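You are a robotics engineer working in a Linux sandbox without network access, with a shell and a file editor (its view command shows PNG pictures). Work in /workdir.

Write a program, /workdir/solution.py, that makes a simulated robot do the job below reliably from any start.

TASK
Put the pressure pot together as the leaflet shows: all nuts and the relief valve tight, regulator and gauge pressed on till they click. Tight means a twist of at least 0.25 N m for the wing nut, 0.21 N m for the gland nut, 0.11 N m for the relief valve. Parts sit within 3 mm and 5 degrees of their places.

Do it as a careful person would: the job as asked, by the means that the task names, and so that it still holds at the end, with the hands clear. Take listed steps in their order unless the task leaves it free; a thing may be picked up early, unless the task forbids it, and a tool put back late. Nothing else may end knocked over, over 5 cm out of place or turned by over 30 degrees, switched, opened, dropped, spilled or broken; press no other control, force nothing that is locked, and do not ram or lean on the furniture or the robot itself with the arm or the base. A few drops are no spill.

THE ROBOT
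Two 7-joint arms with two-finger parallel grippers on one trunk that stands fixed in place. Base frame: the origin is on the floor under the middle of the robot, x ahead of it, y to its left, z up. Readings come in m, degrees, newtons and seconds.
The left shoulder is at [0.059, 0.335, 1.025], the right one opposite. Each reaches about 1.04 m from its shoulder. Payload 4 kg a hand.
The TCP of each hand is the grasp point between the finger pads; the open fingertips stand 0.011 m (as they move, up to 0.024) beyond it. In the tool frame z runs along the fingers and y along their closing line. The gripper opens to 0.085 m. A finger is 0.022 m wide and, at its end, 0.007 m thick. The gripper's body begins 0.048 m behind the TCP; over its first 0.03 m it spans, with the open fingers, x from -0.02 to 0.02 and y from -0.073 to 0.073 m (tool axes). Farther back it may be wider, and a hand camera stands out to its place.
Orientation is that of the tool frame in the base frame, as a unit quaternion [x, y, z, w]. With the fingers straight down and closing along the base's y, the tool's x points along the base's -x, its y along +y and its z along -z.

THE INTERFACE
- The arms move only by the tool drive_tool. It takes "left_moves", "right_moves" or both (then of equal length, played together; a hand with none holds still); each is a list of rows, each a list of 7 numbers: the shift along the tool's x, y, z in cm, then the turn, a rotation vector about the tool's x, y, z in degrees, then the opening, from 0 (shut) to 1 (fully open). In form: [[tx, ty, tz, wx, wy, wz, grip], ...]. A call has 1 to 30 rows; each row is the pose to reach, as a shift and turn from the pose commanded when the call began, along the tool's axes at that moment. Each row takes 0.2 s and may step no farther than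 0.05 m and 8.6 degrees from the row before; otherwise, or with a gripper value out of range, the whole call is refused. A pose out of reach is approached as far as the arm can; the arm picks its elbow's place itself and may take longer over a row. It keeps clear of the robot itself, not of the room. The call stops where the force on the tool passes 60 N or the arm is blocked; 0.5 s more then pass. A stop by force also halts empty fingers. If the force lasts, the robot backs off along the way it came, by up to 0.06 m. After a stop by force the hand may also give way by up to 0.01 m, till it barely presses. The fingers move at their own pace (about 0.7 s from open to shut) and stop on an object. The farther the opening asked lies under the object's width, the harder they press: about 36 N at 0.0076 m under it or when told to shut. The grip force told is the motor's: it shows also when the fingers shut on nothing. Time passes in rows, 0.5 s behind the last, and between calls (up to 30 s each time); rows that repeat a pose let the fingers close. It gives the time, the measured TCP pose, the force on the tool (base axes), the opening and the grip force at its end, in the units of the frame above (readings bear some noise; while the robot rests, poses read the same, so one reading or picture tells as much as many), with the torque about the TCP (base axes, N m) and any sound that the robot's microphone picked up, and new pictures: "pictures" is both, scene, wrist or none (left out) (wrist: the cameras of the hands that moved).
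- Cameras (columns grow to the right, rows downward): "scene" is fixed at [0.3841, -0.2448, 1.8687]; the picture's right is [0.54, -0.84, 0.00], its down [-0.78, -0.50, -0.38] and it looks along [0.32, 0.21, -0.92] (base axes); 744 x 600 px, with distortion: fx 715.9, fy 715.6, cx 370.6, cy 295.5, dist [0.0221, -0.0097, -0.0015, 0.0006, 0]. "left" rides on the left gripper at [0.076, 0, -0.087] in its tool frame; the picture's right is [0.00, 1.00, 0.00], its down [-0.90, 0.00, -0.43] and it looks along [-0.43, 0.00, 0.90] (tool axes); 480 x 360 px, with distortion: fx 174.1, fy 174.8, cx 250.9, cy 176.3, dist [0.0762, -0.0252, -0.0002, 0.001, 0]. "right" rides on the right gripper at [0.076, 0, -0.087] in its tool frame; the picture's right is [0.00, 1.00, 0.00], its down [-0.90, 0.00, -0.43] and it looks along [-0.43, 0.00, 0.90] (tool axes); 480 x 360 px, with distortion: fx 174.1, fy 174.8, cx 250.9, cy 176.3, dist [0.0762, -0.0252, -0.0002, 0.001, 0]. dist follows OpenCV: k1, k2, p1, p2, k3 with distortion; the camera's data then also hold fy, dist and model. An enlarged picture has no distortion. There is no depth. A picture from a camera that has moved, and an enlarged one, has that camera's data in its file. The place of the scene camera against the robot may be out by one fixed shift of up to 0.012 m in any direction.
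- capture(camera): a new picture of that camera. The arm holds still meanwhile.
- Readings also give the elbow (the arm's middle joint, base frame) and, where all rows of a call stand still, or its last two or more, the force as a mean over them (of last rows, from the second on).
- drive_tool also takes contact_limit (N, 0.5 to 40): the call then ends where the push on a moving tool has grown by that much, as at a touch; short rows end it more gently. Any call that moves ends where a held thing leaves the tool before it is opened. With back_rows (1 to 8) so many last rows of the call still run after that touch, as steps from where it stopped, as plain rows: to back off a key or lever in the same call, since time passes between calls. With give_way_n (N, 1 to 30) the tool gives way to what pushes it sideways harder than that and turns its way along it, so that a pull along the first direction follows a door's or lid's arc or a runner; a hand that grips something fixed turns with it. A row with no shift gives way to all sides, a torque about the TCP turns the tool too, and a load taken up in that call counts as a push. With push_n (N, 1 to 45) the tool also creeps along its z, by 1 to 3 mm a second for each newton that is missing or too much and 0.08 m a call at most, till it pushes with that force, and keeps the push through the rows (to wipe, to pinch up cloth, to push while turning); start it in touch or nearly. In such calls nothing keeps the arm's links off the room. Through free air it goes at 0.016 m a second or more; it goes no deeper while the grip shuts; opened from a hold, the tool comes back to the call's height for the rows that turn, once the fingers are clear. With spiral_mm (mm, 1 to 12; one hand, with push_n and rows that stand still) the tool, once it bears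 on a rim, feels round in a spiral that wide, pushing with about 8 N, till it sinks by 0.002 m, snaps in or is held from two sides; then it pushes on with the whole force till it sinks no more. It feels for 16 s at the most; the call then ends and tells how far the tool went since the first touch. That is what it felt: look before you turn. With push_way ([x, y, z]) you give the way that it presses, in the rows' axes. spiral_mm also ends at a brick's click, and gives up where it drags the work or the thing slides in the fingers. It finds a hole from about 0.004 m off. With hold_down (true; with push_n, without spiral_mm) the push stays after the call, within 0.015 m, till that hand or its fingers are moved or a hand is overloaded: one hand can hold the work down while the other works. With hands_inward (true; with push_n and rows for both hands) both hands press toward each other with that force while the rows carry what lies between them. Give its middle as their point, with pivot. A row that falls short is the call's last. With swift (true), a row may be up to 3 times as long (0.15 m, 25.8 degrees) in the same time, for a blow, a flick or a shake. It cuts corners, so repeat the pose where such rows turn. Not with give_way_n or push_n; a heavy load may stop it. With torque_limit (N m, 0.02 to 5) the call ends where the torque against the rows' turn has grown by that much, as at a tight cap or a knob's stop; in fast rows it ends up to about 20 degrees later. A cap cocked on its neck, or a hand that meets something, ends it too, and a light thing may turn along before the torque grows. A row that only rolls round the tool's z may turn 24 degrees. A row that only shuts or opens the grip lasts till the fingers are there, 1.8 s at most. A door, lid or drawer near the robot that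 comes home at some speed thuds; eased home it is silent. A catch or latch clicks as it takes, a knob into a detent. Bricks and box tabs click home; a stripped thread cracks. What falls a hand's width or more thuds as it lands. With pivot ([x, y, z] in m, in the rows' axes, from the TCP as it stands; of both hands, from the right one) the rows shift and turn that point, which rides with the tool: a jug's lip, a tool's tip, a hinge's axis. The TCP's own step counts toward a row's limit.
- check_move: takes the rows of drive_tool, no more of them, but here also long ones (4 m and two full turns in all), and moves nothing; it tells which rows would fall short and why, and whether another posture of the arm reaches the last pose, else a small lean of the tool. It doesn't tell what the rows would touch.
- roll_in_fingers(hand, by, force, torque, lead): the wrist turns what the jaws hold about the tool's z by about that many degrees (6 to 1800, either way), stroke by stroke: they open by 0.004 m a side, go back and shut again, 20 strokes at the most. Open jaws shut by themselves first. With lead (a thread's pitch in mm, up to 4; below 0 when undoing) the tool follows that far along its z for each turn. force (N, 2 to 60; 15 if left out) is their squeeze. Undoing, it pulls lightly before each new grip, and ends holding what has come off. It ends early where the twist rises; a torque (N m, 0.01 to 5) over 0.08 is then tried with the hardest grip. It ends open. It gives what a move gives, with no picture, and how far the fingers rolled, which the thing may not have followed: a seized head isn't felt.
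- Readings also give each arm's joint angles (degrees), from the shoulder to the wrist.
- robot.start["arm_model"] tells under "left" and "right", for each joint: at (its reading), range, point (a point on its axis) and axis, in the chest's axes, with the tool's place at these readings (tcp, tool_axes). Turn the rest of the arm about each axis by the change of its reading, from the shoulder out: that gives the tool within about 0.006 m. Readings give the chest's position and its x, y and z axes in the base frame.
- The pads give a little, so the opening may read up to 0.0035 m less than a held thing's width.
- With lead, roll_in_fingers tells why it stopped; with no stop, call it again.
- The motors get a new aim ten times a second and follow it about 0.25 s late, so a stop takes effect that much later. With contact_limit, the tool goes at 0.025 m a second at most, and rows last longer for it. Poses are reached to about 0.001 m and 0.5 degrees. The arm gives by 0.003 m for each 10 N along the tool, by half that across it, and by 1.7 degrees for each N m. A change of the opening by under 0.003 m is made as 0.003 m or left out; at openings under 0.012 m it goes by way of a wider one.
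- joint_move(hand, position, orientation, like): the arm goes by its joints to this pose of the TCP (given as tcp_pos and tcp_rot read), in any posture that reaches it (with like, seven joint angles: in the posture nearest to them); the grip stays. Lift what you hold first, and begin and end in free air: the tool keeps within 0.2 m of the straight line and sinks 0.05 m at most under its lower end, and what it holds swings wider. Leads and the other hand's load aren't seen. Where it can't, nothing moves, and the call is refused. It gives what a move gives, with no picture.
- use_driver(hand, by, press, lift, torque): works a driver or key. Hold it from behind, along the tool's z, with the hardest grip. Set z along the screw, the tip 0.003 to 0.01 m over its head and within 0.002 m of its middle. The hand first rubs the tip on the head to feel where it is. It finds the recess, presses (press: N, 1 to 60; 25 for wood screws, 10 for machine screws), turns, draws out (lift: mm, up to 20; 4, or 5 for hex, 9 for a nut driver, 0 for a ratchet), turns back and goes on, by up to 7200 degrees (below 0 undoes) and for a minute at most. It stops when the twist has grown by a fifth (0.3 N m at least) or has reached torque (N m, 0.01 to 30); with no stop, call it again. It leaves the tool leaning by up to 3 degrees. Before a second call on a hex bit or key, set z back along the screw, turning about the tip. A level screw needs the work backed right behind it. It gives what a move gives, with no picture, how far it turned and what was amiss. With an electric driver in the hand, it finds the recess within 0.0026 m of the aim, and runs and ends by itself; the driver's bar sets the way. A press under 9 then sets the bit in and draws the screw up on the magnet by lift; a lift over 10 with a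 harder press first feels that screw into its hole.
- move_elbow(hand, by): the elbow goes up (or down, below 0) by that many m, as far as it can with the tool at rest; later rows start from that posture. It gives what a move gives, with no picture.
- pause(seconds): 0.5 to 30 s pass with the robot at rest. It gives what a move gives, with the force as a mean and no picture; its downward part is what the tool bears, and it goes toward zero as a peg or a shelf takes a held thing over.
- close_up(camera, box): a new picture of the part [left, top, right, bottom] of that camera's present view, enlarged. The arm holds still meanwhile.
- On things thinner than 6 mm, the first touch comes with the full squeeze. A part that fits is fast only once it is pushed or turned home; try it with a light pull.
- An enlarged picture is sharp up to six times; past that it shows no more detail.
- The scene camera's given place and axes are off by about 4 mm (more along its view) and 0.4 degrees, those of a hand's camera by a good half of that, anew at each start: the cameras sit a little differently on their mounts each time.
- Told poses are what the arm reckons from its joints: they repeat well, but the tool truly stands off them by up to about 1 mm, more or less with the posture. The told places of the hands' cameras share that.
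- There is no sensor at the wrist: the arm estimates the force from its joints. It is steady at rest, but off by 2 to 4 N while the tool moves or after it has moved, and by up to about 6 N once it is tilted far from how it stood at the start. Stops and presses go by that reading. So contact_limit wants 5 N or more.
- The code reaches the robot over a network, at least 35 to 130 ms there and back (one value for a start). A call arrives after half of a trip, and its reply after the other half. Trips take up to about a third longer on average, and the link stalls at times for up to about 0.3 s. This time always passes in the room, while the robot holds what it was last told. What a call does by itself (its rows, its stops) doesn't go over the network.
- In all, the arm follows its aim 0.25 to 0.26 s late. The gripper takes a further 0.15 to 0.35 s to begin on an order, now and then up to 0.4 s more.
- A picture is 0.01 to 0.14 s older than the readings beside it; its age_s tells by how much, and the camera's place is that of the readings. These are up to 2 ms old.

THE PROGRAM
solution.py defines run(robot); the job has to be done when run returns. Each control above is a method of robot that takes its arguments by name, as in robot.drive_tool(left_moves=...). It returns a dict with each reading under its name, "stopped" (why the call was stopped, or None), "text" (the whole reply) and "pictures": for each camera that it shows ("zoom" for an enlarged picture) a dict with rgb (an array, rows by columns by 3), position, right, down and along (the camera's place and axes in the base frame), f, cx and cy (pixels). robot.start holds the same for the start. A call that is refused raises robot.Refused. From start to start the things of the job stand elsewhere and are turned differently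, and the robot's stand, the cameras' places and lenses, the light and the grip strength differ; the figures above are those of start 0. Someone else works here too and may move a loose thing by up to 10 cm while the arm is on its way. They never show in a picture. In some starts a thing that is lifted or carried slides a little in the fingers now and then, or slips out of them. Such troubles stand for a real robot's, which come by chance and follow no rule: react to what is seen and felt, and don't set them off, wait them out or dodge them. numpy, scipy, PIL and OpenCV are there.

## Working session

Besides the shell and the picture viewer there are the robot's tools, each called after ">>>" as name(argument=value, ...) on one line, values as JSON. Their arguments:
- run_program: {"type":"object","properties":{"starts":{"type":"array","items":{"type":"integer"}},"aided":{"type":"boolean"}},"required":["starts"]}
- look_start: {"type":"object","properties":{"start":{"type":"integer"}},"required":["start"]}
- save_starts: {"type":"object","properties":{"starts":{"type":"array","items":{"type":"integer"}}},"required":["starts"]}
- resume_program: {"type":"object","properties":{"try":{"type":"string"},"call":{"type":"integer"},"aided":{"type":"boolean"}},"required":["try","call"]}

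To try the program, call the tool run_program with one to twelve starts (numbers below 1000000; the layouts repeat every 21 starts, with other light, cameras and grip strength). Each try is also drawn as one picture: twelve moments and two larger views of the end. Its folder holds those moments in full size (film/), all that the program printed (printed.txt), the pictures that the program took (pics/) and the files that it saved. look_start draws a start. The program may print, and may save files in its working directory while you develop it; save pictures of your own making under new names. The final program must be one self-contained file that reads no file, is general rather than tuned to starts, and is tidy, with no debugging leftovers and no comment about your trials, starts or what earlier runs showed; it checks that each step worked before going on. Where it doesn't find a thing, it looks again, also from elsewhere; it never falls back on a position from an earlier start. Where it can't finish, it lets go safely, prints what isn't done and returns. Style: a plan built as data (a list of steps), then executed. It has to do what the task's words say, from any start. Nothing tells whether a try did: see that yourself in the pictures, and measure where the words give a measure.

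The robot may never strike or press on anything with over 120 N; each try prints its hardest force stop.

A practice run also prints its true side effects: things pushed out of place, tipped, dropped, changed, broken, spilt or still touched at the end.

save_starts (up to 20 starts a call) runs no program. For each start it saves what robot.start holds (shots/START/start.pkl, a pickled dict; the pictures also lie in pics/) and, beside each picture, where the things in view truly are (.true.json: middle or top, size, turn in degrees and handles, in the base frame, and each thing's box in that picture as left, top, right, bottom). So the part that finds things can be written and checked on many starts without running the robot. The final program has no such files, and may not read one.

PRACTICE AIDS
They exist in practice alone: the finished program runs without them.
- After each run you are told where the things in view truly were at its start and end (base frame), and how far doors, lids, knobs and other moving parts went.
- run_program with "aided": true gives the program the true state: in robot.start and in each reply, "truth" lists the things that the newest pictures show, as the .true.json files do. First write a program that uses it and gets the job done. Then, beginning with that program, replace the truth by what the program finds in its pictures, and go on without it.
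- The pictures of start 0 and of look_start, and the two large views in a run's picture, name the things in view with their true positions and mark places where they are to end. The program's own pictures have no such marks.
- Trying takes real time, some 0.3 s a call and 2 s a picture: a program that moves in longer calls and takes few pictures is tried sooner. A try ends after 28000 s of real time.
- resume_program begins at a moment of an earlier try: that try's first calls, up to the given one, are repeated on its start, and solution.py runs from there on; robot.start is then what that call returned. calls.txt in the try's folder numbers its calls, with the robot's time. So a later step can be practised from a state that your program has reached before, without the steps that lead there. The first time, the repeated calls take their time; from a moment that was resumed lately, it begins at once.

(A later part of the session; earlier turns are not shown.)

```bash
cd /workdir; cat src/50_plan.py src/60_bench.py
```

```text
# ---------------------------------------------------------------- the plan

@dataclass(frozen=True)
class Grip:
    """How a part is taken. Lengths are in mm."""
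    width: float                 # between the pads
    tips: float                  # the fingertips' height above the part's underside
    waist: float                 # the height at which it is taken when it leans or lies
    room: float = 5              # beside each pad on the way down
    squeeze: float = 99          # how far under its width the fingers are told to go
    wall: float = 0              # the radius of the wall, for a ring or a cup that is taken by it
    yaws: tuple = None           # the tool's headings on the part that suit; any if None
    leans: tuple = (0, 10, 20, 30, 40, 50)


@dataclass(frozen=True)
class Thread:
    pitch: float                 # mm
    stroke: float                # degrees
    step: float                  # degrees between two looks, near the end
    swing: float                 # mm: how wide the fingers open to go back
    free: float                  # the turns that it takes at least
    most: float                  # and at most, till it is tight
    winged: bool = False         # once it is tight, wings force the fingers apart; else the fingers slip on it


@dataclass(frozen=True)
class Step:
    """One part to fit. Lengths are in mm in the pot's frame, heights those of the part's underside."""
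    kind: str
    way: str                     # the Job method that fits it
    at: tuple                    # where it sits
    mouth: float                 # the height at which it meets what guides it
    short: float = 0             # how far above its seat it is let go, or comes to rest by itself
    keyed: bool = False          # whether it has to face as the pot does
    thread: Thread = None


GRIPS = {
    "liner": Grip(3, 73, 84, room=12, wall=60),
    "gasket": Grip(10.5, -1, 2, room=7, squeeze=6, wall=71),
    "lid": Grip(26, 8, 18),
    "washer": Grip(22, -1.5, 2, squeeze=4),
    "wing nut": Grip(17, 3.5, 7, yaws=(90, 270), leans=(0,)),
    "tube": Grip(12, 130, 141, room=7),
    "gland nut": Grip(31, 4, 8, leans=(0,)),
    "valve": Grip(20, 12, 14, leans=(0,)),
    "regulator": Grip(30, 22, 47, yaws=(60, 75, 90, 105, 120, 240, 255, 270, 285, 300)),
    "gauge": Grip(41, 22, 28),
}
WING_THREAD = Thread(pitch=1.25, stroke=180, step=15, swing=46, free=6.0, most=8.2, winged=True)
GLAND_THREAD = Thread(pitch=1.5, stroke=180, step=20, swing=38, free=2.75, most=4.4)
VALVE_THREAD = Thread(pitch=1.5, stroke=90, step=30, swing=26, free=3.75, most=5.3)
SAFE_TWIST = 0.45                # N m: more than any thread needs
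SEATED = 3.2 * MM                # a part that is seen no higher than this over its seat is down on it

PLAN = [
    Step("liner", "drop_in", (0, 0, 5), mouth=102, short=25),
    Step("gasket", "lay_round", (0, 0, 100), mouth=104, short=2.8),
    Step("lid", "set_down", (0, 0, LID_SEAT), mouth=125.5, keyed=True),
    *[Step("washer", "drop_in", (*at, 110), mouth=125.5, short=2.5) for at in STUDS],
    *[Step("wing nut", "screw_on", (*at, 113.6), mouth=125.5, short=8.6, thread=WING_THREAD) for at in STUDS],
    Step("tube", "set_down", (0, 0, 16), mouth=138),
    Step("gland nut", "screw_on", (0, 0, 131), mouth=168, short=4.6, thread=GLAND_THREAD),
    Step("valve", "screw_on", (*VALVE_PORT, 118), mouth=127.5, short=6, thread=VALVE_THREAD),
    Step("gauge", "press_on", (*GAUGE_PORT, 118), mouth=131, short=2, keyed=True),
    Step("regulator", "press_on", (*REGULATOR_PORT, 118), mouth=131, short=2, keyed=True),
]


# ---------------------------------------------------------------- what stands on the bench

FRONT = 0.495                                        # the bench's edge
LEVELS = {"pot": (0,), "closed pot": (0,), "liner": (0,), "lid": (0,), "gasket": (12, 0), "washer": (16, 8, 0)}
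ON_BOARD = (8, 0)                                    # mm over the bench at which the parts can rest
DECKS = {"pot": 102, "closed pot": LID_SEAT + 6}     # and on the pot
TILTS = {"liner": (90,), "gasket": (7, 15, 25), "lid": (7, 15, 25), "washer": (20, 40), "wing nut": (25,), "tube": (60, 88)}
ANY_TILT = (22, 45, 68, 90)                          # degrees at which they can lean or lie
UPRIGHT = 6                                          # degrees of tilt that don't count


@dataclass(eq=False)
class Part:
    kind: str
    pose: Pose = None            # where it was last seen
    missing: bool = True         # whether it has to be looked for
    home: Pose = None            # where it stood at first
    seat: Pose = None            # where it sits in the pot's frame, once it is fitted

    @property
    def shape(self):
        return SHAPES[self.kind]

    @property
    def big(self):
        return self.shape.radius > 0.05

    @property
    def levels(self):
        return BENCH + np.array(LEVELS.get(self.kind, ON_BOARD)) * MM

    @property
    def tilts(self):
        return TILTS.get(self.kind, ANY_TILT)

    @property
    def waist(self):
        return self.pose(UP * GRIPS[self.kind].waist * MM)

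    @property
    def leeway(self):
        """How far off a first glimpse of it may be."""
        return 0.045 if self.kind == "tube" else 0.018

    def resting(self, spot, R):
        """Its pose at rest over a spot, with these axes."""
        return Pose(spot - [*(R @ self.shape.middle)[:2], outline(self.shape, Pose(R=R))[:, 2].min()], R)

    def fallen(self, spot, tilts):
        """The poses in which it may lean or lie over a spot."""
        poses = []
        for tilt in tilts:
            tilted = self.resting(np.zeros(3), turn((0, 1, 0), tilt))
            count = 1 if tilt == 0 else 8 + int(2 * np.pi * self.shape.extent * np.sin(np.radians(tilt)) / (4 * MM))
            poses += [Pose.upright(spot, yaw) @ tilted for yaw in np.arange(count) * 360 / count]
        return poses


def cylinders(shape, pose):
    """Upright cylinders (x, y, r, z0, z1) that hold a part at that pose."""
    pieces = [(x, y, r, a, b) for x, y, r, z0, z1 in shape.solids
              for cuts in [np.linspace(z0, z1, 2 + int((z1 - z0) * flat(pose.R[:, 2]) / r))] for a, b in zip(cuts, cuts[1:])]
    x, y, r, z0, z1 = np.transpose(pieces)
    low, high = pose(np.column_stack([x, y, z0])), pose(np.column_stack([x, y, z1]))
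    rim = r * flat(pose.R[:, 2])
    return np.column_stack([(low + high)[:, :2] / 2, r + np.hypot(*(high - low)[:, :2].T) / 2,
                            np.minimum(low[:, 2], high[:, 2]) - rim, np.maximum(low[:, 2], high[:, 2]) + rim])


def clearance(points, obstacles):
    """The least distance from these points to upright cylinders; below 0 inside."""
    middle = points.mean(0)
    near = np.hypot(*(obstacles[:, :2] - middle[:2]).T) - obstacles[:, 2] < np.ptp(points[:, :2], axis=0).max() + 0.03
    if not near.any():
        return 0.03
    x, y, r, z0, z1 = obstacles[near].T[:, :, None]
    side = np.hypot(points[:, 0] - x, points[:, 1] - y) - r
    ends = np.maximum(z0 - points[:, 2], points[:, 2] - z1)
    return float(min(0.03, np.where((side > 0) & (ends > 0), np.hypot(side, ends), np.maximum(side, ends)).min()))


def grasp_on(grip, yaw, lean, side=1):
    """The tool's pose in the frame of a part that it grips."""
    R = tool_axes(yaw, lean)
    depth = 7.0 if lean else 2.0                     # of the pad's point that comes to lie on the part's axis
    height = grip.tips + 11 * np.sin(np.radians(abs(lean))) + depth * np.cos(np.radians(lean))
    return Pose((UP * height + R[:, 1] * side * grip.wall) * MM - R[:, 2] * (tip_length(grip.width * MM) - depth * MM), R)


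def headroom(tool, over=0.022):
    """How far the hand behind its fingers keeps above what stands that far `over` the bench; below 0 also where it slants too much."""
    points = hand_points(FULL)
    return min(tool(points[points[:, 2] < -0.045])[:, 2].min() - BENCH - over, (tool.tilt - 123) * MM)


def shunned(tool, failed):
    """What it counts against a tool's pose that its fingers closed the same way in grasps that failed."""
    return 25 * sum(int(abs(along) > 0.85) + int(along > 0.85) for along in (R[:, 1] @ tool.R[:, 1] for R in failed))


class Bench:
    """Where the things are, and where the hands have room among them."""

    def __init__(self):
        self.pot = Part("pot")
        self.parts = [Part(step.kind) for step in PLAN]
        self.stands = np.zeros((0, 5))               # what holds the tube
        self.boards = np.zeros((0, 5))               # what the other parts wait on

    def note_homes(self):
        for part in self.parts:
            part.home = part.pose
        self.stands = np.array([[*part.home.p[:2], 0.035, 0, BENCH + 0.045] for part in self.parts if part.kind == "tube"])
        self.boards = np.array([[*part.home.p[:2], part.shape.radius + 0.035, 0, BENCH + 0.022]
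                                for part in self.parts if part.levels[0] > BENCH])

    @property
    def deck(self):
        """The middle of the pot's top."""
        return self.pot.pose.at_height(BENCH + DECKS[self.pot.kind] * MM).p

    def on_pot(self, part):
        return part.pose.p[2] > BENCH + 0.08

    def place_of(self, part):
        return self.pot.pose @ part.seat if part.seat else part.pose

    def solids(self, *but, sure=False):
        """All things but these, as upright cylinders; if `sure`, only those whose place is known."""
        things = [part for part in [self.pot] + self.parts if part not in but and self.place_of(part)
                  and not (sure and (self.pot if part.seat else part).missing)]
        return np.vstack([np.zeros((0, 5))] + [cylinders(part.shape, self.place_of(part)) for part in things])

    def obstacles(self, but=None):
        """Everything but one part, as cylinders that reach down to the bench."""
        return np.vstack([self.stands, self.solids(but)]) * [1, 1, 1, 0, 1]

    def cover(self, *but):
        """A test for what all things but these hide."""
        solids = self.solids(*but, sure=True)
        return lambda points, eye: behind(solids, points + 2.5 * MM * unit(eye - points), eye, 0.5 * MM)

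    def viewer(self, part):
        """A test for the share of a part that shows to the camera of a tool."""
        hidden = self.cover(part)
        points = self.place_of(part)(AROUND * part.shape.radius + part.shape.middle)
        return lambda tool: 1 - hidden(points, (tool @ CAMERA).p).mean()

    def vantages(self, side, part, tool, overhead):
        """That pose of a tool at several rolls, those first that show the part best, if asked from `overhead`."""
        shows = self.viewer(part)
        tools = [tool] + [tool.spun(roll) for roll in (45, -45, 90, -90, 135, -135, 180)]
        if overhead:
            tools = [tool.shifted((self.place_of(part).p - (tool @ CAMERA).p) * [1, 1, 0]) for tool in tools]
            tools = [tool.at_height(max(tool.p[2], self.safe_height(tool, tool))) for tool in tools]
        return sorted(tools, key=lambda tool: -min(shows(tool), 0.9) * (min(spin_left(side, tool), reach_left(side, tool)) > 0))

    def free_spots(self, side):
        """Places on the bare bench that this hand reaches, the best first."""
        taken = np.vstack([self.obstacles(), self.boards])

        def worth(spot):
            room = (np.hypot(*(taken[:, :2] - spot[:2]).T) - taken[:, 2] - 0.5 * (taken[:, 4] - BENCH)).min()
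            reach = reach_left(side, Pose(spot + UP * 0.22, POINTING_DOWN))
            return min(room, 0.07, 5 * reach) - 0.03 * flat(spot - self.pot.pose.p)
        spots = [np.array([x, y, BENCH]) for x in np.arange(FRONT + 0.06, 0.8, 0.015) for y in np.arange(-0.5, 0.5, 0.02)]
        return sorted(spots, key=worth, reverse=True)[:25]

    def room_round(self, points, but):
        """How far these points keep from the other things on their way down."""
        obstacles = self.obstacles(but)
        return clearance(points, obstacles[obstacles[:, 4] > points[:, 2].min() + 0.5 * MM])

    def room_for(self, tool, gap, but):
        return self.room_round(tool(hand_points(gap)), but)

    def safe_height(self, start, goal, load=None):
        """The TCP's height at which the hand and its load clear all things between two poses."""
        below, around = 0.03, 0.105
        if load:
            shape = load.part.shape
            below = max(below, *(end.p[2] - cylinders(shape, end @ load.pose)[:, 3].min() for end in (start, goal)))
            around = max(around, *(flat(end.R @ load.pose.p) + shape.radius + 0.02 for end in (start, goal)))
        things = self.obstacles(load and load.part)
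        way = start.p[:2] + np.linspace(0, 1, 20)[:, None] * (goal.p - start.p)[:2]
        near = np.linalg.norm(way[:, None] - things[:, :2], axis=2).min(0) < things[:, 2] + around
        return max([BENCH + 0.045, *things[near, 4]]) + below + (0.03 if load and load.part.big else 0.018)

    def relief(self, but, margin):
        """The height of all things but one, grown by a margin all round, as a function of points."""
        def cell(points):
            return np.clip(np.rint((points[..., :2] + (0, 1)) / 0.004), 0, 499).astype(int)
        heights = np.full((500, 500), BENCH, np.float32)
        for thing in sorted(np.vstack([self.obstacles(but), self.boards]), key=lambda thing: thing[4]):
            cv2.circle(heights, cell(thing)[::-1].tolist(), int((thing[2] + margin) / 0.004) + 1, float(thing[4]), -1)
        return lambda points: heights[tuple(cell(points).T)] + margin

    def way_in(self, hand, goal):
        """Where, beside the pot and well away from the bench's edge, a hand can bring its load
        while keeping it low; None if that isn't lower than `goal`."""
        load, pot = hand.load, self.pot.pose.p
        relief = self.relief(load.part, 0.022 if load.part.big else 0.012)
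        body = np.vstack([hand_points(round(load.gap, 3))[::2], outline(load.part.shape, load.pose)])
        way, options = np.sign(hand.aim(load.pose.p)[1] - pot[1]), [(goal.p[2], None)]
        for azimuth, distance in product((40, 55, 70, 90), (0.125, 0.15, 0.175)):
            spot = pot + toward(way * azimuth) * (distance + load.part.shape.radius)
            via = goal.shifted(spot - goal(load.pose.p)).at_height(goal.p[2])
            if min(reach_left(hand.side, via), spin_left(hand.side, via)) > 0 and spot[0] < 0.76:
                passing = (tool.at_height(0)(body) for tool in [hand.aim] + hand.path(via.at_height(hand.aim.p[2]), 0.02))
                z = max(hand.aim.p[2], *((relief(points) - points[:, 2]).max() for points in passing))
                options.append((z + 0.1 * distance + 0.3 * max(FRONT + 0.19 - spot[0], 0), via.at_height(z)))
        return min(options, key=lambda option: option[0])[1]

    def spot_margin(self, spot, wanted):
        """How well the pot would stand there: in reach of upright hands, and clear of the other things."""
        pot = Pose(spot, self.pot.pose.R)
        way = self.pot.pose.p + np.linspace(0.25, 1, 7)[:, None] * (spot - self.pot.pose.p)
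        margins = [spot[0] - FRONT - 0.06]
        for step, part in zip(PLAN, self.parts):
            if not part.seat and part.pose and not self.on_pot(part):
                room = part.shape.radius + (0.095 if part.shape.height > 0.08 else 0.07)
                room = max(room, 0.118 if step.thread or part is wanted else 0.1) + 0.03 * flat(part.pose.R[:, 2])
                margins.append(np.hypot(*(way - part.waist)[:, :2].T).min() - room)
            if not part.seat and part.pose and step.thread:
                tools = [Pose(p, POINTING_DOWN) for p in (pot(np.array([*step.at[:2], step.mouth + 50]) * MM), part.pose.p + UP * 0.15)]
                margins.append(max(min(reach_left(side, tool) for tool in tools) for side in SHOULDERS))
        return min(margins)

    def best_spot(self, wanted=None):
        """The place for the pot that leaves most to spare, above all round a `wanted` part."""
        spots = [np.array([x, y, BENCH]) for x in np.arange(FRONT + 0.06, 0.66, 0.005) for y in np.arange(-0.12, 0.12, 0.004)]
        return max(spots, key=lambda spot: min(self.spot_margin(spot, wanted), 0.02) - 0.05 * abs(spot[1]) + 0.01 * spot[0])

    def ease(self, side, load, goal, over=0.006):
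        """How well a hand can hold its load at that pose, to take it up or to set it down."""
        tool = goal @ load.pose.inverse()
        margin = min(reach_left(side, tool.shifted(UP * 0.08)), spin_left(side, tool) * MM, headroom(tool, over), 0.006)
        if margin > -5 * MM:
            margin = min(margin, self.room_for(tool.shifted(UP * 2.5 * MM), round(load.gap + 0.012, 3), load.part))
        return margin - 1e-5 * abs(spin(side, tool) - 180)

    def best_rest(self, side, load, now):
        """Where to set a load down that is now at that pose: upright if the hand can, else with its top toward the arm."""
        part, spots = load.part, self.free_spots(side)
        spot = part.home.p if part.big or part.kind == "tube" else spots[0]
        goal = max((Pose.upright(spot, yaw) for yaw in range(0, 360, 15)), key=lambda goal: self.ease(side, load, goal))
        if headroom(goal @ load.pose.inverse(), 0.006) > 0:
            return goal

        def worth(lying):
            R = tool_axes(heading(lying.R[:, 2]), -48)
            anew = Pose(lying(UP * GRIPS[part.kind].waist * MM) - R[:, 2] * 0.02, R)
            return min(self.ease(side, load, lying), self.room_for(anew, 0.05, part) - 4 * MM, 2 * MM)
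        return max((part.resting(spot, turn(UP, bearing(side, spot) + yaw - heading(now.R[:, 2])) @ now.R)
                    for spot in spots for yaw in (180, 150, 210, 120, 240)), key=worth)

    def best_rescue(self, step, part, failed):
        """The room left by the best way to take up a part that leans or lies, that hand, and its pose on the part.
        It prefers a way in which the part can then be stood up, and shuns the tool axes that `failed`."""
        grip, options = GRIPS[part.kind], []
        floor, downhill = outline(part.shape, part.pose)[:, 2].min(), heading(-part.pose.R[2])
        yaws = grip.yaws if part.shape.period < 360 else downhill + np.arange(0, 360, 10)
        tips, depth = tip_length(grip.width * MM), min(grip.waist + 1.5, 9) * MM
        fingers = hand_points((grip.width + 2 * grip.room) * MM)
        for yaw, lean, wall in product(yaws, range(-90, 91, 5), (1, -1) if grip.wall else (1,)):
            R = part.pose.R @ tool_axes(yaw, lean)
            slant, slope = degrees_between(R[:, 2], -UP), abs(R[2, 1])
            for aside in (0, 6, -6) if slant < 56 and slope < 0.55 else ():
                tool = Pose(part.waist + R @ [aside * MM, wall * grip.wall * MM, depth - tips], R)
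                rise = max(floor - 0.5 * MM - tool(fingers)[:, 2].min(), 0)
                if depth + rise * R[2, 2] > 1.5 * MM and abs(aside * MM + rise * R[2, 0]) < 8 * MM:
                    load = Load(part, tool.shifted(UP * rise).inverse() @ part.pose, grip.width * MM)
                    stands = headroom(Pose(UP * BENCH) @ load.pose.inverse(), 0.006) > 0
                    cost = 0.5 * (slant + abs(lean)) + 100 * slope + 3 * (rise / MM + abs(aside)) + 80 * (not stands)
                    options += [(cost + shunned(tool, failed) + 60 * flat(tool.p - SHOULDERS[side]), side, load) for side in SHOULDERS]
        best = (-1.0, None, None)
        for _, side, load in sorted(options, key=lambda option: option[0]):
            margin = self.ease(side, load, part.pose, 0.016)
            if margin > best[0] + 0.5 * MM:
                best = margin, side, load.pose.inverse()
            if margin > 2 * MM:
                break
        return best

    def best_seat(self, step, side, load):
        """The pose at its seat (in the pot's frame) that suits the hand best, and the room that leaves."""
        grip, thread, options = GRIPS[step.kind], step.thread, []
        half = thread.stroke / 2 if thread else 0
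        gap = (thread.swing if thread else grip.width + 7) * MM
        for yaw in (0,) if step.keyed else range(0, 360, 15):
            seat = Pose.upright(np.array(step.at) * MM, yaw)
            tool = self.pot.pose @ seat @ load.pose.inverse()
            high = tool.shifted(UP * (step.mouth - step.at[2] + 30) * MM)
            margin = min(reach_left(side, high), (spin_left(side, tool) - half) * MM, headroom(tool))
            if margin > 0:
                low = tool.shifted(UP * (0 if thread else step.short) * MM)
                margin = min(margin, *(self.room_for(low.turned(turn(UP, a)), gap, load.part)
                                       for a in np.linspace(-half, half, 1 + int(half / 15))))
            options.append((min(margin, 0.006) - 1e-5 * abs(spin(side, tool) - 180), margin, seat.turned(turn(UP, half))))
        return max(options, key=lambda option: option[0])[1:]

    def best_grasp(self, step, part, failed):
        """The room left by the best way to take and fit a part, that hand, and its pose on the part.
        It shuns the tool axes that `failed`."""
        grip, shows, options = GRIPS[step.kind], self.viewer(part), []
        leans = sorted({sign * lean for lean in grip.leans for sign in (1, -1)})
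        for side, yaw, lean, wall in product(SHOULDERS, grip.yaws or range(0, 360, 15), leans, (1, -1) if grip.wall else (1,)):
            load = Load(part, grasp_on(grip, yaw, lean, wall).inverse(), grip.width * MM)
            tool = part.pose @ load.pose.inverse()
            high = tool.at_height(self.safe_height(tool.at_height(0).shifted(self.pot.pose.p - tool.p), tool, load))
            reach = min(reach_left(side, high), reach_left(side, tool))
            if reach > 0.002 and spin_left(side, tool) > 0:
                cost = abs(lean) + 0.3 * max(lean, 0) + 0.03 * abs(spin(side, tool) - 180) - 100 * min(reach, 0.02) \
                    + 60 * flat(part.pose.p - SHOULDERS[side]) - 25 * shows(tool) + shunned(tool, failed)
                options.append((cost, side, load))
        best = (-1.0, None, None)
        for _, side, load in sorted(options, key=lambda option: option[0]):
            grasp = load.pose.inverse()
            tool = (part.pose @ grasp).shifted(UP * max(2 - grip.tips, 0) * MM)
            margin = self.room_for(tool, (grip.width + 2 * grip.room) * MM, part)
            if margin > best[0]:
                margin = min(margin, self.best_seat(step, side, load)[0])
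            if margin > best[0] + 0.5 * MM:
                best = margin, side, grasp
            if margin > (0.5 if step.thread else 4) * MM:
                break
        top = outline(part.shape, part.pose.shifted(UP * 0.05))
        return min(best[0], self.room_round(top, part)), *best[1:]
```

```bash
cd /workdir; cat src/70_crew.py src/80_run.py
```

```text
# ---------------------------------------------------------------- moving about and looking

CLEAR = 0.42             # the quality from which a sighting is believed
CORNERS = np.array([(x, y, 0) for x in (1, -1) for y in (1, -1)])


class Lost(Trouble):
    """A thing has to be looked for anew."""

    def __init__(self, part, why=None):
        super().__init__(why or f"the {part.kind} isn't where it was")
        part.missing = True


@dataclass
class Candidate:
    """Where a picture from that eye seems to show a part."""
    score: float
    kind: str
    pose: Pose
    eye: np.ndarray

    @property
    def middle(self):
        return self.pose(SHAPES[self.kind].middle)


def make_out(views, part):
    """How a part stands, leans or lies about where it was seen, from several pictures."""
    spot = np.array([*part.pose(part.shape.middle)[:2], outline(part.shape, part.pose)[:, 2].min()])

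    def refine(shape, poses):
        guess = likeliest(views, shape, poses, 3)
        return fit(views, shape, guess, (0.005,) * 3 + (0.2, 0.2, 0.1), reach=(6 if part.big else 3) * MM)

    def best(shape, tilts):
        sightings = []
        for view, tilt in product(views, tilts):
            pose = find_yaw(view, shape, scan(view, shape, part.fallen(spot, [tilt]), part.leeway)[0][1])
            sight = unit(view.eye - pose(shape.middle))
            sightings.append(refine(shape, [pose.shifted(sight * along * MM) for along in range(-20, 21, 2)]))
        pose = likeliest(views, shape, [seen.pose for seen in sightings])
        if shape.bar:
            ways = pose, pose.swung(turn(pose.R[:, 0], 180), pose(shape.middle))
            return refine(shape, [way.shifted(way.R[:, 2] * along * MM) for way in ways for along in range(-70, 71, 2)])
        return next(seen for seen in sightings if seen.pose is pose)

    seen = max(best(part.shape, [0]), best(FALLEN[part.kind], part.tilts), key=lambda seen: seen.quality)
    if seen.pose.tilt < UPRIGHT:
        seen.pose = find_yaw(views[0], part.shape, Pose.upright(seen.pose.p, seen.pose.yaw))
    return seen


class Crew:
    """The two hands over the bench."""

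    def __init__(self, robot):
        self.hands = {side: Hand(robot, side) for side in SHOULDERS}
        self.bench = Bench()
        self.pot = self.bench.pot
        self.doubts = []                             # the candidates that a closer look didn't bear out

    def travel(self, hand, goal, pace=0.04, z=None, opening=None):
        """Up (to the height `z`, or well over all things), across, opening the fingers if asked, and down to `goal`."""
        z = z or self.bench.safe_height(hand.aim, goal, hand.load)
        if hand.aim.p[2] < z - 3 * MM:
            hand.go(hand.aim.at_height(z), pace)
        hand.opening = opening or hand.opening
        if goal.p[2] < z - 3 * MM:
            hand.go(goal.at_height(z), pace)
        hand.go(goal, pace)

    def carry(self, hand, goal):
        """Takes a load low over the bench, and lifts it to `goal` only beside the pot."""
        via = self.bench.way_in(hand, goal)
        if via:
            self.travel(hand, via, pace=0.03, z=via.p[2])
        self.travel(hand, goal, pace=0.03)

    def park(self, hand):
        rest = Pose((0.36, np.copysign(0.43, SHOULDERS[hand.side][1]), 1.03), tool_axes(180))
        if flat(hand.aim.p - rest.p) > 0.02:
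            self.travel(hand, rest.at_height(max(rest.p[2], self.bench.safe_height(hand.aim, rest, hand.load))))

    def take_turn(self, hand):
        """Brings the other hand out of the way."""
        for other in self.hands.values():
            if other is not hand:
                self.park(other)

    def free_hand(self, point):
        return min(self.hands.values(), key=lambda hand: (hand.load is not None, flat(point - SHOULDERS[hand.side])))

    def look(self, hand, points, *subjects):
        """An enlarged picture of these things."""
        return hand.look(points, self.bench.cover(*subjects))

    @staticmethod
    def locate(view, part, radius, swing):
        """A standing part within `radius` and `swing` degrees of how it stood."""
        score, pose = scan(view, part.shape, [part.pose], radius)[0]
        guess = find_yaw(view, part.shape, pose, swing)
        seen = fit([view], part.shape, guess, (0.02, 0.02, 0.004, 0, 0, 0.1), reach=(6 if part.big else 3) * MM)
        return seen if score > 0.3 else Sighting(seen.pose, 0.0)

    def sight(self, hand, part, radius, swing=180):
        """Measures anew where a part stands. Gives the picture."""
        view = self.look(hand, outline(part.shape, part.pose, radius), part)
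        seen = self.locate(view, part, radius, swing)
        if seen.quality < CLEAR:
            raise Lost(part)
        if part is self.pot:
            seen = fit([view], part.shape, seen.pose.at_height(BENCH), (0.02, 0.02, 0, 0, 0, 0.1))
        part.pose = seen.pose
        return view

    def hover(self, hand, point, height, lean=0.0):
        """Puts the hand over a point, its camera on the far side."""
        R = tool_axes(bearing(hand.side, point) + 180, -lean)
        self.travel(hand, Pose(point + UP * height - R[:, 0] * 0.02, R), opening=FULL)

    # ------------------------------------------------------------ searching

    def candidates(self, hand, parts, middle, radius):
        """Where parts like these may be within a square. Those that have got lost may lean or lie."""
        kinds = {part.kind: part for part in parts}.values()
        reach = radius + max(part.shape.radius for part in kinds)
        view = self.look(hand, np.vstack([middle + CORNERS * reach + UP * z for z in (0, 0.06)]), *parts)
        found = []
        for part in kinds:
            level = middle + UP * (max(part.levels[0], BENCH + 0.008 * (not part.big)) - BENCH)
            spots, spread = (middle + UP * 0.004 if part.home else level) + CORNERS * radius / 2, radius / 2 + 2 * MM
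            trials = [(part.shape, [Pose(spot)]) for spot in spots]
            trials += [(FALLEN[part.kind], part.fallen(spot, part.tilts)) for spot in spots if part.home]
            hits = [(*hit, shape) for shape, poses in trials for hit in scan(view, shape, poses, spread, count=3)]
            for score, pose, shape in sorted(hits, key=lambda hit: -hit[0])[:12 if part.home else 8]:
                if score > 0.35:
                    shape = shape if part.big or shape.period < 360 else shape.plain
                    sway = 0.1 * (pose.tilt > 1)
                    seen = fit([view], shape, find_yaw(view, shape, pose), (0.005, 0.005, 0.004, sway, sway, 0.1))
                    found.append(Candidate(score * seen.quality, part.kind, seen.pose, view.eye))
        return found

    def explained(self, candidate):
        """Whether a known thing lies on the line of sight to it."""
        eye, pose = candidate.eye, candidate.pose
        top = candidate.middle + UP * SHAPES[candidate.kind].height / 2 * pose.R[2, 2]
        beyond = eye + (top - eye) * (eye[2] - pose.p[2] - 4 * MM) / (eye[2] - top[2])
        return behind(self.bench.solids(sure=True), beyond[None], eye, 3 * MM)[0]

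    def taken(self, kind, middle):
        """Whether a known part of that kind has its middle there."""
        return any(flat(self.bench.place_of(other)(other.shape.middle) - middle) < 0.008
                   for other in self.bench.parts if other.kind == kind and self.bench.place_of(other) and not other.missing)

    def assign(self, found):
        """Gives the missing parts the best places that no other thing explains; lost ones after a closer look."""
        for candidate in sorted(found, key=lambda candidate: -candidate.score):
            part = next((part for part in self.missing if part.kind == candidate.kind and not part.home), None)
            if part and candidate.score > 0.3 and not self.explained(candidate):
                pose, sight = candidate.pose, candidate.pose(UP * part.shape.height) - candidate.eye
                level = part.levels[np.argmin(np.abs(part.levels - pose.p[2]))]
                part.pose, part.missing = pose.shifted(sight * (level - pose.p[2]) / sight[2]), False

        def trust(candidate):
            doubts = sum(candidate.kind == other.kind and flat(candidate.middle - other.middle) < 0.012 for other in self.doubts)
            return candidate.score * 0.5 ** (doubts + self.explained(candidate)) * (not self.taken(candidate.kind, candidate.middle))
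        for part in [part for part in self.missing if part.home]:
            for _ in range(3):
                best = max((candidate for candidate in found if candidate.kind == part.kind), key=trust, default=None)
                if not best or trust(best) < 0.17 or self.examine(part, best.pose):
                    break
                self.doubts.append(best)

    def examine(self, part, guess):
        """Looks from three sides where a lost part seems to be. True if it is there, and then has its pose."""
        middle, views = guess(part.shape.middle), []
        hand = self.free_hand(middle)
        self.take_turn(hand)
        part.pose = guess
        for lean in range(0, 60, 10):
            R = tool_axes(bearing(hand.side, middle) + 180, -lean)
            tool = Pose(middle - R[:, 2] * (0.05 + part.shape.extent), R)
            tool = tool.at_height(max(tool.p[2], self.bench.safe_height(tool, tool)))
            if reach_left(hand.side, tool) > 0:
                break
        vantages = self.bench.vantages(hand.side, part, tool, overhead=False)
        for vantage in vantages[:1] + vantages[3:5]:
            self.travel(hand, vantage, opening=FULL)
            views.append(self.look(hand, outline(part.shape, guess, part.leeway), part))
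        seen = make_out(views, part)
        if seen.quality > CLEAR and not self.taken(part.kind, seen.pose(part.shape.middle)):
            part.pose, part.missing = seen.pose, False
        return not part.missing

    def raise_camera(self, hand, eye):
        """Puts a hand's camera there, looking straight down."""
        R = tool_axes(180, -25.5)
        self.travel(hand, Pose(eye - R @ CAMERA.p, R), pace=0.045, opening=FULL)

    def survey(self, parts, ahead, aside):
        """Looks over the whole bench from one pair of places."""
        found = []
        big, small = [part for part in parts if part.big], [part for part in parts if not part.big]
        for hand in self.hands.values():
            if hand.load is None:
                way = np.sign(SHOULDERS[hand.side][1])
                self.raise_camera(hand, np.array([ahead, way * aside, BENCH + 0.43]))
                if big:
                    found += self.candidates(hand, big, np.array([0.75, way * 0.24, BENCH]), 0.29)
                for x, y in product((0.615, 0.865), (0.14, 0.42)) if small else ():
                    found += self.candidates(hand, small, np.array([x, way * y, BENCH]), 0.14)
        return found

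    @property
    def missing(self):
        return [part for part in [self.pot] + self.bench.parts if part.missing]

    def search(self):
        """Finds the missing parts: first near their last place, then all over the bench from several sides."""
        for part in self.missing:
            if part.pose:
                last = part.pose.at_height(BENCH).p
                hand = self.free_hand(last)
                self.take_turn(hand)
                self.raise_camera(hand, np.array([np.clip(last[0] - 0.1, 0.5, 0.7), last[1], BENCH + 0.38]))
                self.assign(self.candidates(hand, [part], last, 0.125))
            if part.missing and part.home and not self.pot.missing:
                hand = self.free_hand(self.bench.deck)
                self.take_turn(hand)
                self.raise_camera(hand, self.bench.deck + (-0.04, 0, 0.3))
                self.assign([candidate for candidate in self.candidates(hand, [part], self.bench.deck, 0.095)
                             if flat(candidate.middle - self.bench.deck) < 0.1])
        for ahead, aside in ((0.55, 0.24), (0.66, 0.36), (0.5, 0.16)):
            if self.missing:
                for hand in self.hands.values():
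                    if hand.load or abs(hand.aim.p[1]) < 0.15 or hand.aim.p[1] * SHOULDERS[hand.side][1] < 0:
                        self.park(hand)
                self.assign(self.survey(self.missing, ahead, aside))
        if self.missing:
            raise Trouble("can't find the " + ", ".join(part.kind for part in self.missing))

    def measure_pot(self, hand):
        self.take_turn(hand)
        self.hover(hand, self.pot.pose.p, 0.24, lean=10 + 120 * max(flat(self.pot.pose.p - SHOULDERS[hand.side]) - 0.62, 0))
        self.sight(hand, self.pot, 0.025)

    def check_pot(self, hand, swing=0):
        """Measures the pot anew: it may have been nudged, and turned by up to `swing` degrees."""
        shape, play = self.pot.shape, (0.003, 0.003, 0.0002, 0, 0)
        view = self.look(hand, outline(shape, self.pot.pose, 0.005), self.pot)
        rim = fit([view], shape.plain, self.pot.pose, (*play, 0), reach=5 * MM)
        seen = fit([view], shape, find_yaw(view, shape, rim.pose, swing), (*play, 0.02), reach=2.5 * MM)
        if seen.quality < CLEAR:
            raise Lost(self.pot)
        self.pot.pose = seen.pose

    def calibrate(self, hand):
        """Finds how the hand's camera really sits, from views of the pot all round."""
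        self.take_turn(hand)
        shape, views = self.pot.shape, []
        for roll, height in ((180, 0.08), (275, 0.032), (180, 0.032), (85, 0.032)):
            tool = Pose(self.pot.pose.p + UP * (shape.height + height), tool_axes(bearing(hand.side, self.pot.pose.p) + roll))
            if views:
                hand.move(tool)
            else:
                self.travel(hand, tool, opening=FULL)
            views.append(self.look(hand, outline(shape, self.pot.pose, 0.01), self.pot))
        guess = self.locate(views[0], self.pot, 0.015, 20).pose.at_height(BENCH)
        seen = fit(views, shape, guess, (0.02, 0.02, 0, 0, 0, 0.1), reach=8 * MM, mount_play=(0.003,) * 3 + (0.005,) * 3)
        if seen.quality < 0.55:
            raise Lost(self.pot)
        hand.mount, self.pot.pose = views[0].mount, seen.pose

    def check_load(self, hand):
        """Measures how the part lies in the fingers."""
        load, part, shape = hand.load, hand.load.part, hand.load.part.shape
        around = outline(shape, hand.pose @ load.pose, 0.012)
        view = hand.look(np.vstack([around, around - UP * 0.012]), self.bench.cover(), past_load=False)
        hand.check_hold()
        tool = hand.pose
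        was = tool @ load.pose
        spun = find_yaw(view, shape, was, 20 if load.quality else 0)
        axes = np.column_stack([np.cross(tool.R[:, 1], was.R[:, 2]), tool.R[:, 1], was.R[:, 2]])

        def change(seen):
            return np.linalg.norm(seen.pose.p - was.p), degrees_between(seen.pose.R[:, 2], was.R[:, 2])

        def best(guesses, play, **options):
            return max((fit([view], shape, guess, play, axes, **options) for guess in guesses),
                       key=lambda seen: seen.quality - np.dot((3, 0.003), change(seen)))

        asides = (0,) if load.quality else (0, 1.2, -1.2)
        seen = best([spun.shifted(tool.R[:, 1] * y * MM) for y in asides], (0.001, 0.002, 0.0001, 0.003, 0.003, 0.02))
        steady = seen.quality > max(0.7 * load.quality, CLEAR)
        if steady and not load.quality:
            load.pose, load.quality = tool.inverse() @ seen.pose, seen.quality
        elif steady and change(seen)[0] < 0.6 * MM:
            twisted = wrap((was.inverse() @ seen.pose).yaw)
            load.pose = load.pose.spun(twisted if abs(twisted) > 1.2 else 0)
        else:
            sags = (0, 5, -5, 10, -10) if GRIPS[part.kind].wall else (0,)
            swung = [spun.swung(turn(axes[:, 1], swing) @ turn(axes[:, 0], sag), tool.p)
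                     for swing in (0, 5, -5, 12, -12) for sag in sags]
            sunk = [likeliest([view], shape, [pose.shifted(-UP * slide * MM) for slide in range(3, 27, 2)], 3) for pose in swung]
            seen = best([seen.pose] + swung + sunk, (0.003, 0.002, 0.004, 0.1 if len(sags) > 1 else 0.02, 0.1, 0.05), reach=4 * MM)
            if seen.quality < CLEAR:
                raise Trouble(f"the {part.kind} can't be made out in the fingers")
            load.pose, load.quality = tool.inverse() @ seen.pose, seen.quality
            if np.any(np.greater(change(seen), (1.2 * MM, 3))) and shape.height < 0.1 and not part.big:
                raise Trouble(f"the {part.kind} slid in the fingers")


def run(robot):
    job, undone = Job(robot), list(PLAN)
    try:
        job.prepare()
        while undone:
            job.do(undone[0])
            undone.pop(0)
    except Trouble as trouble:
        print(f"giving up: {trouble}")
    job.clear_hands()
    print("not done: " + ", ".join(step.kind for step in undone) if undone else "the pressure pot is put together")
```

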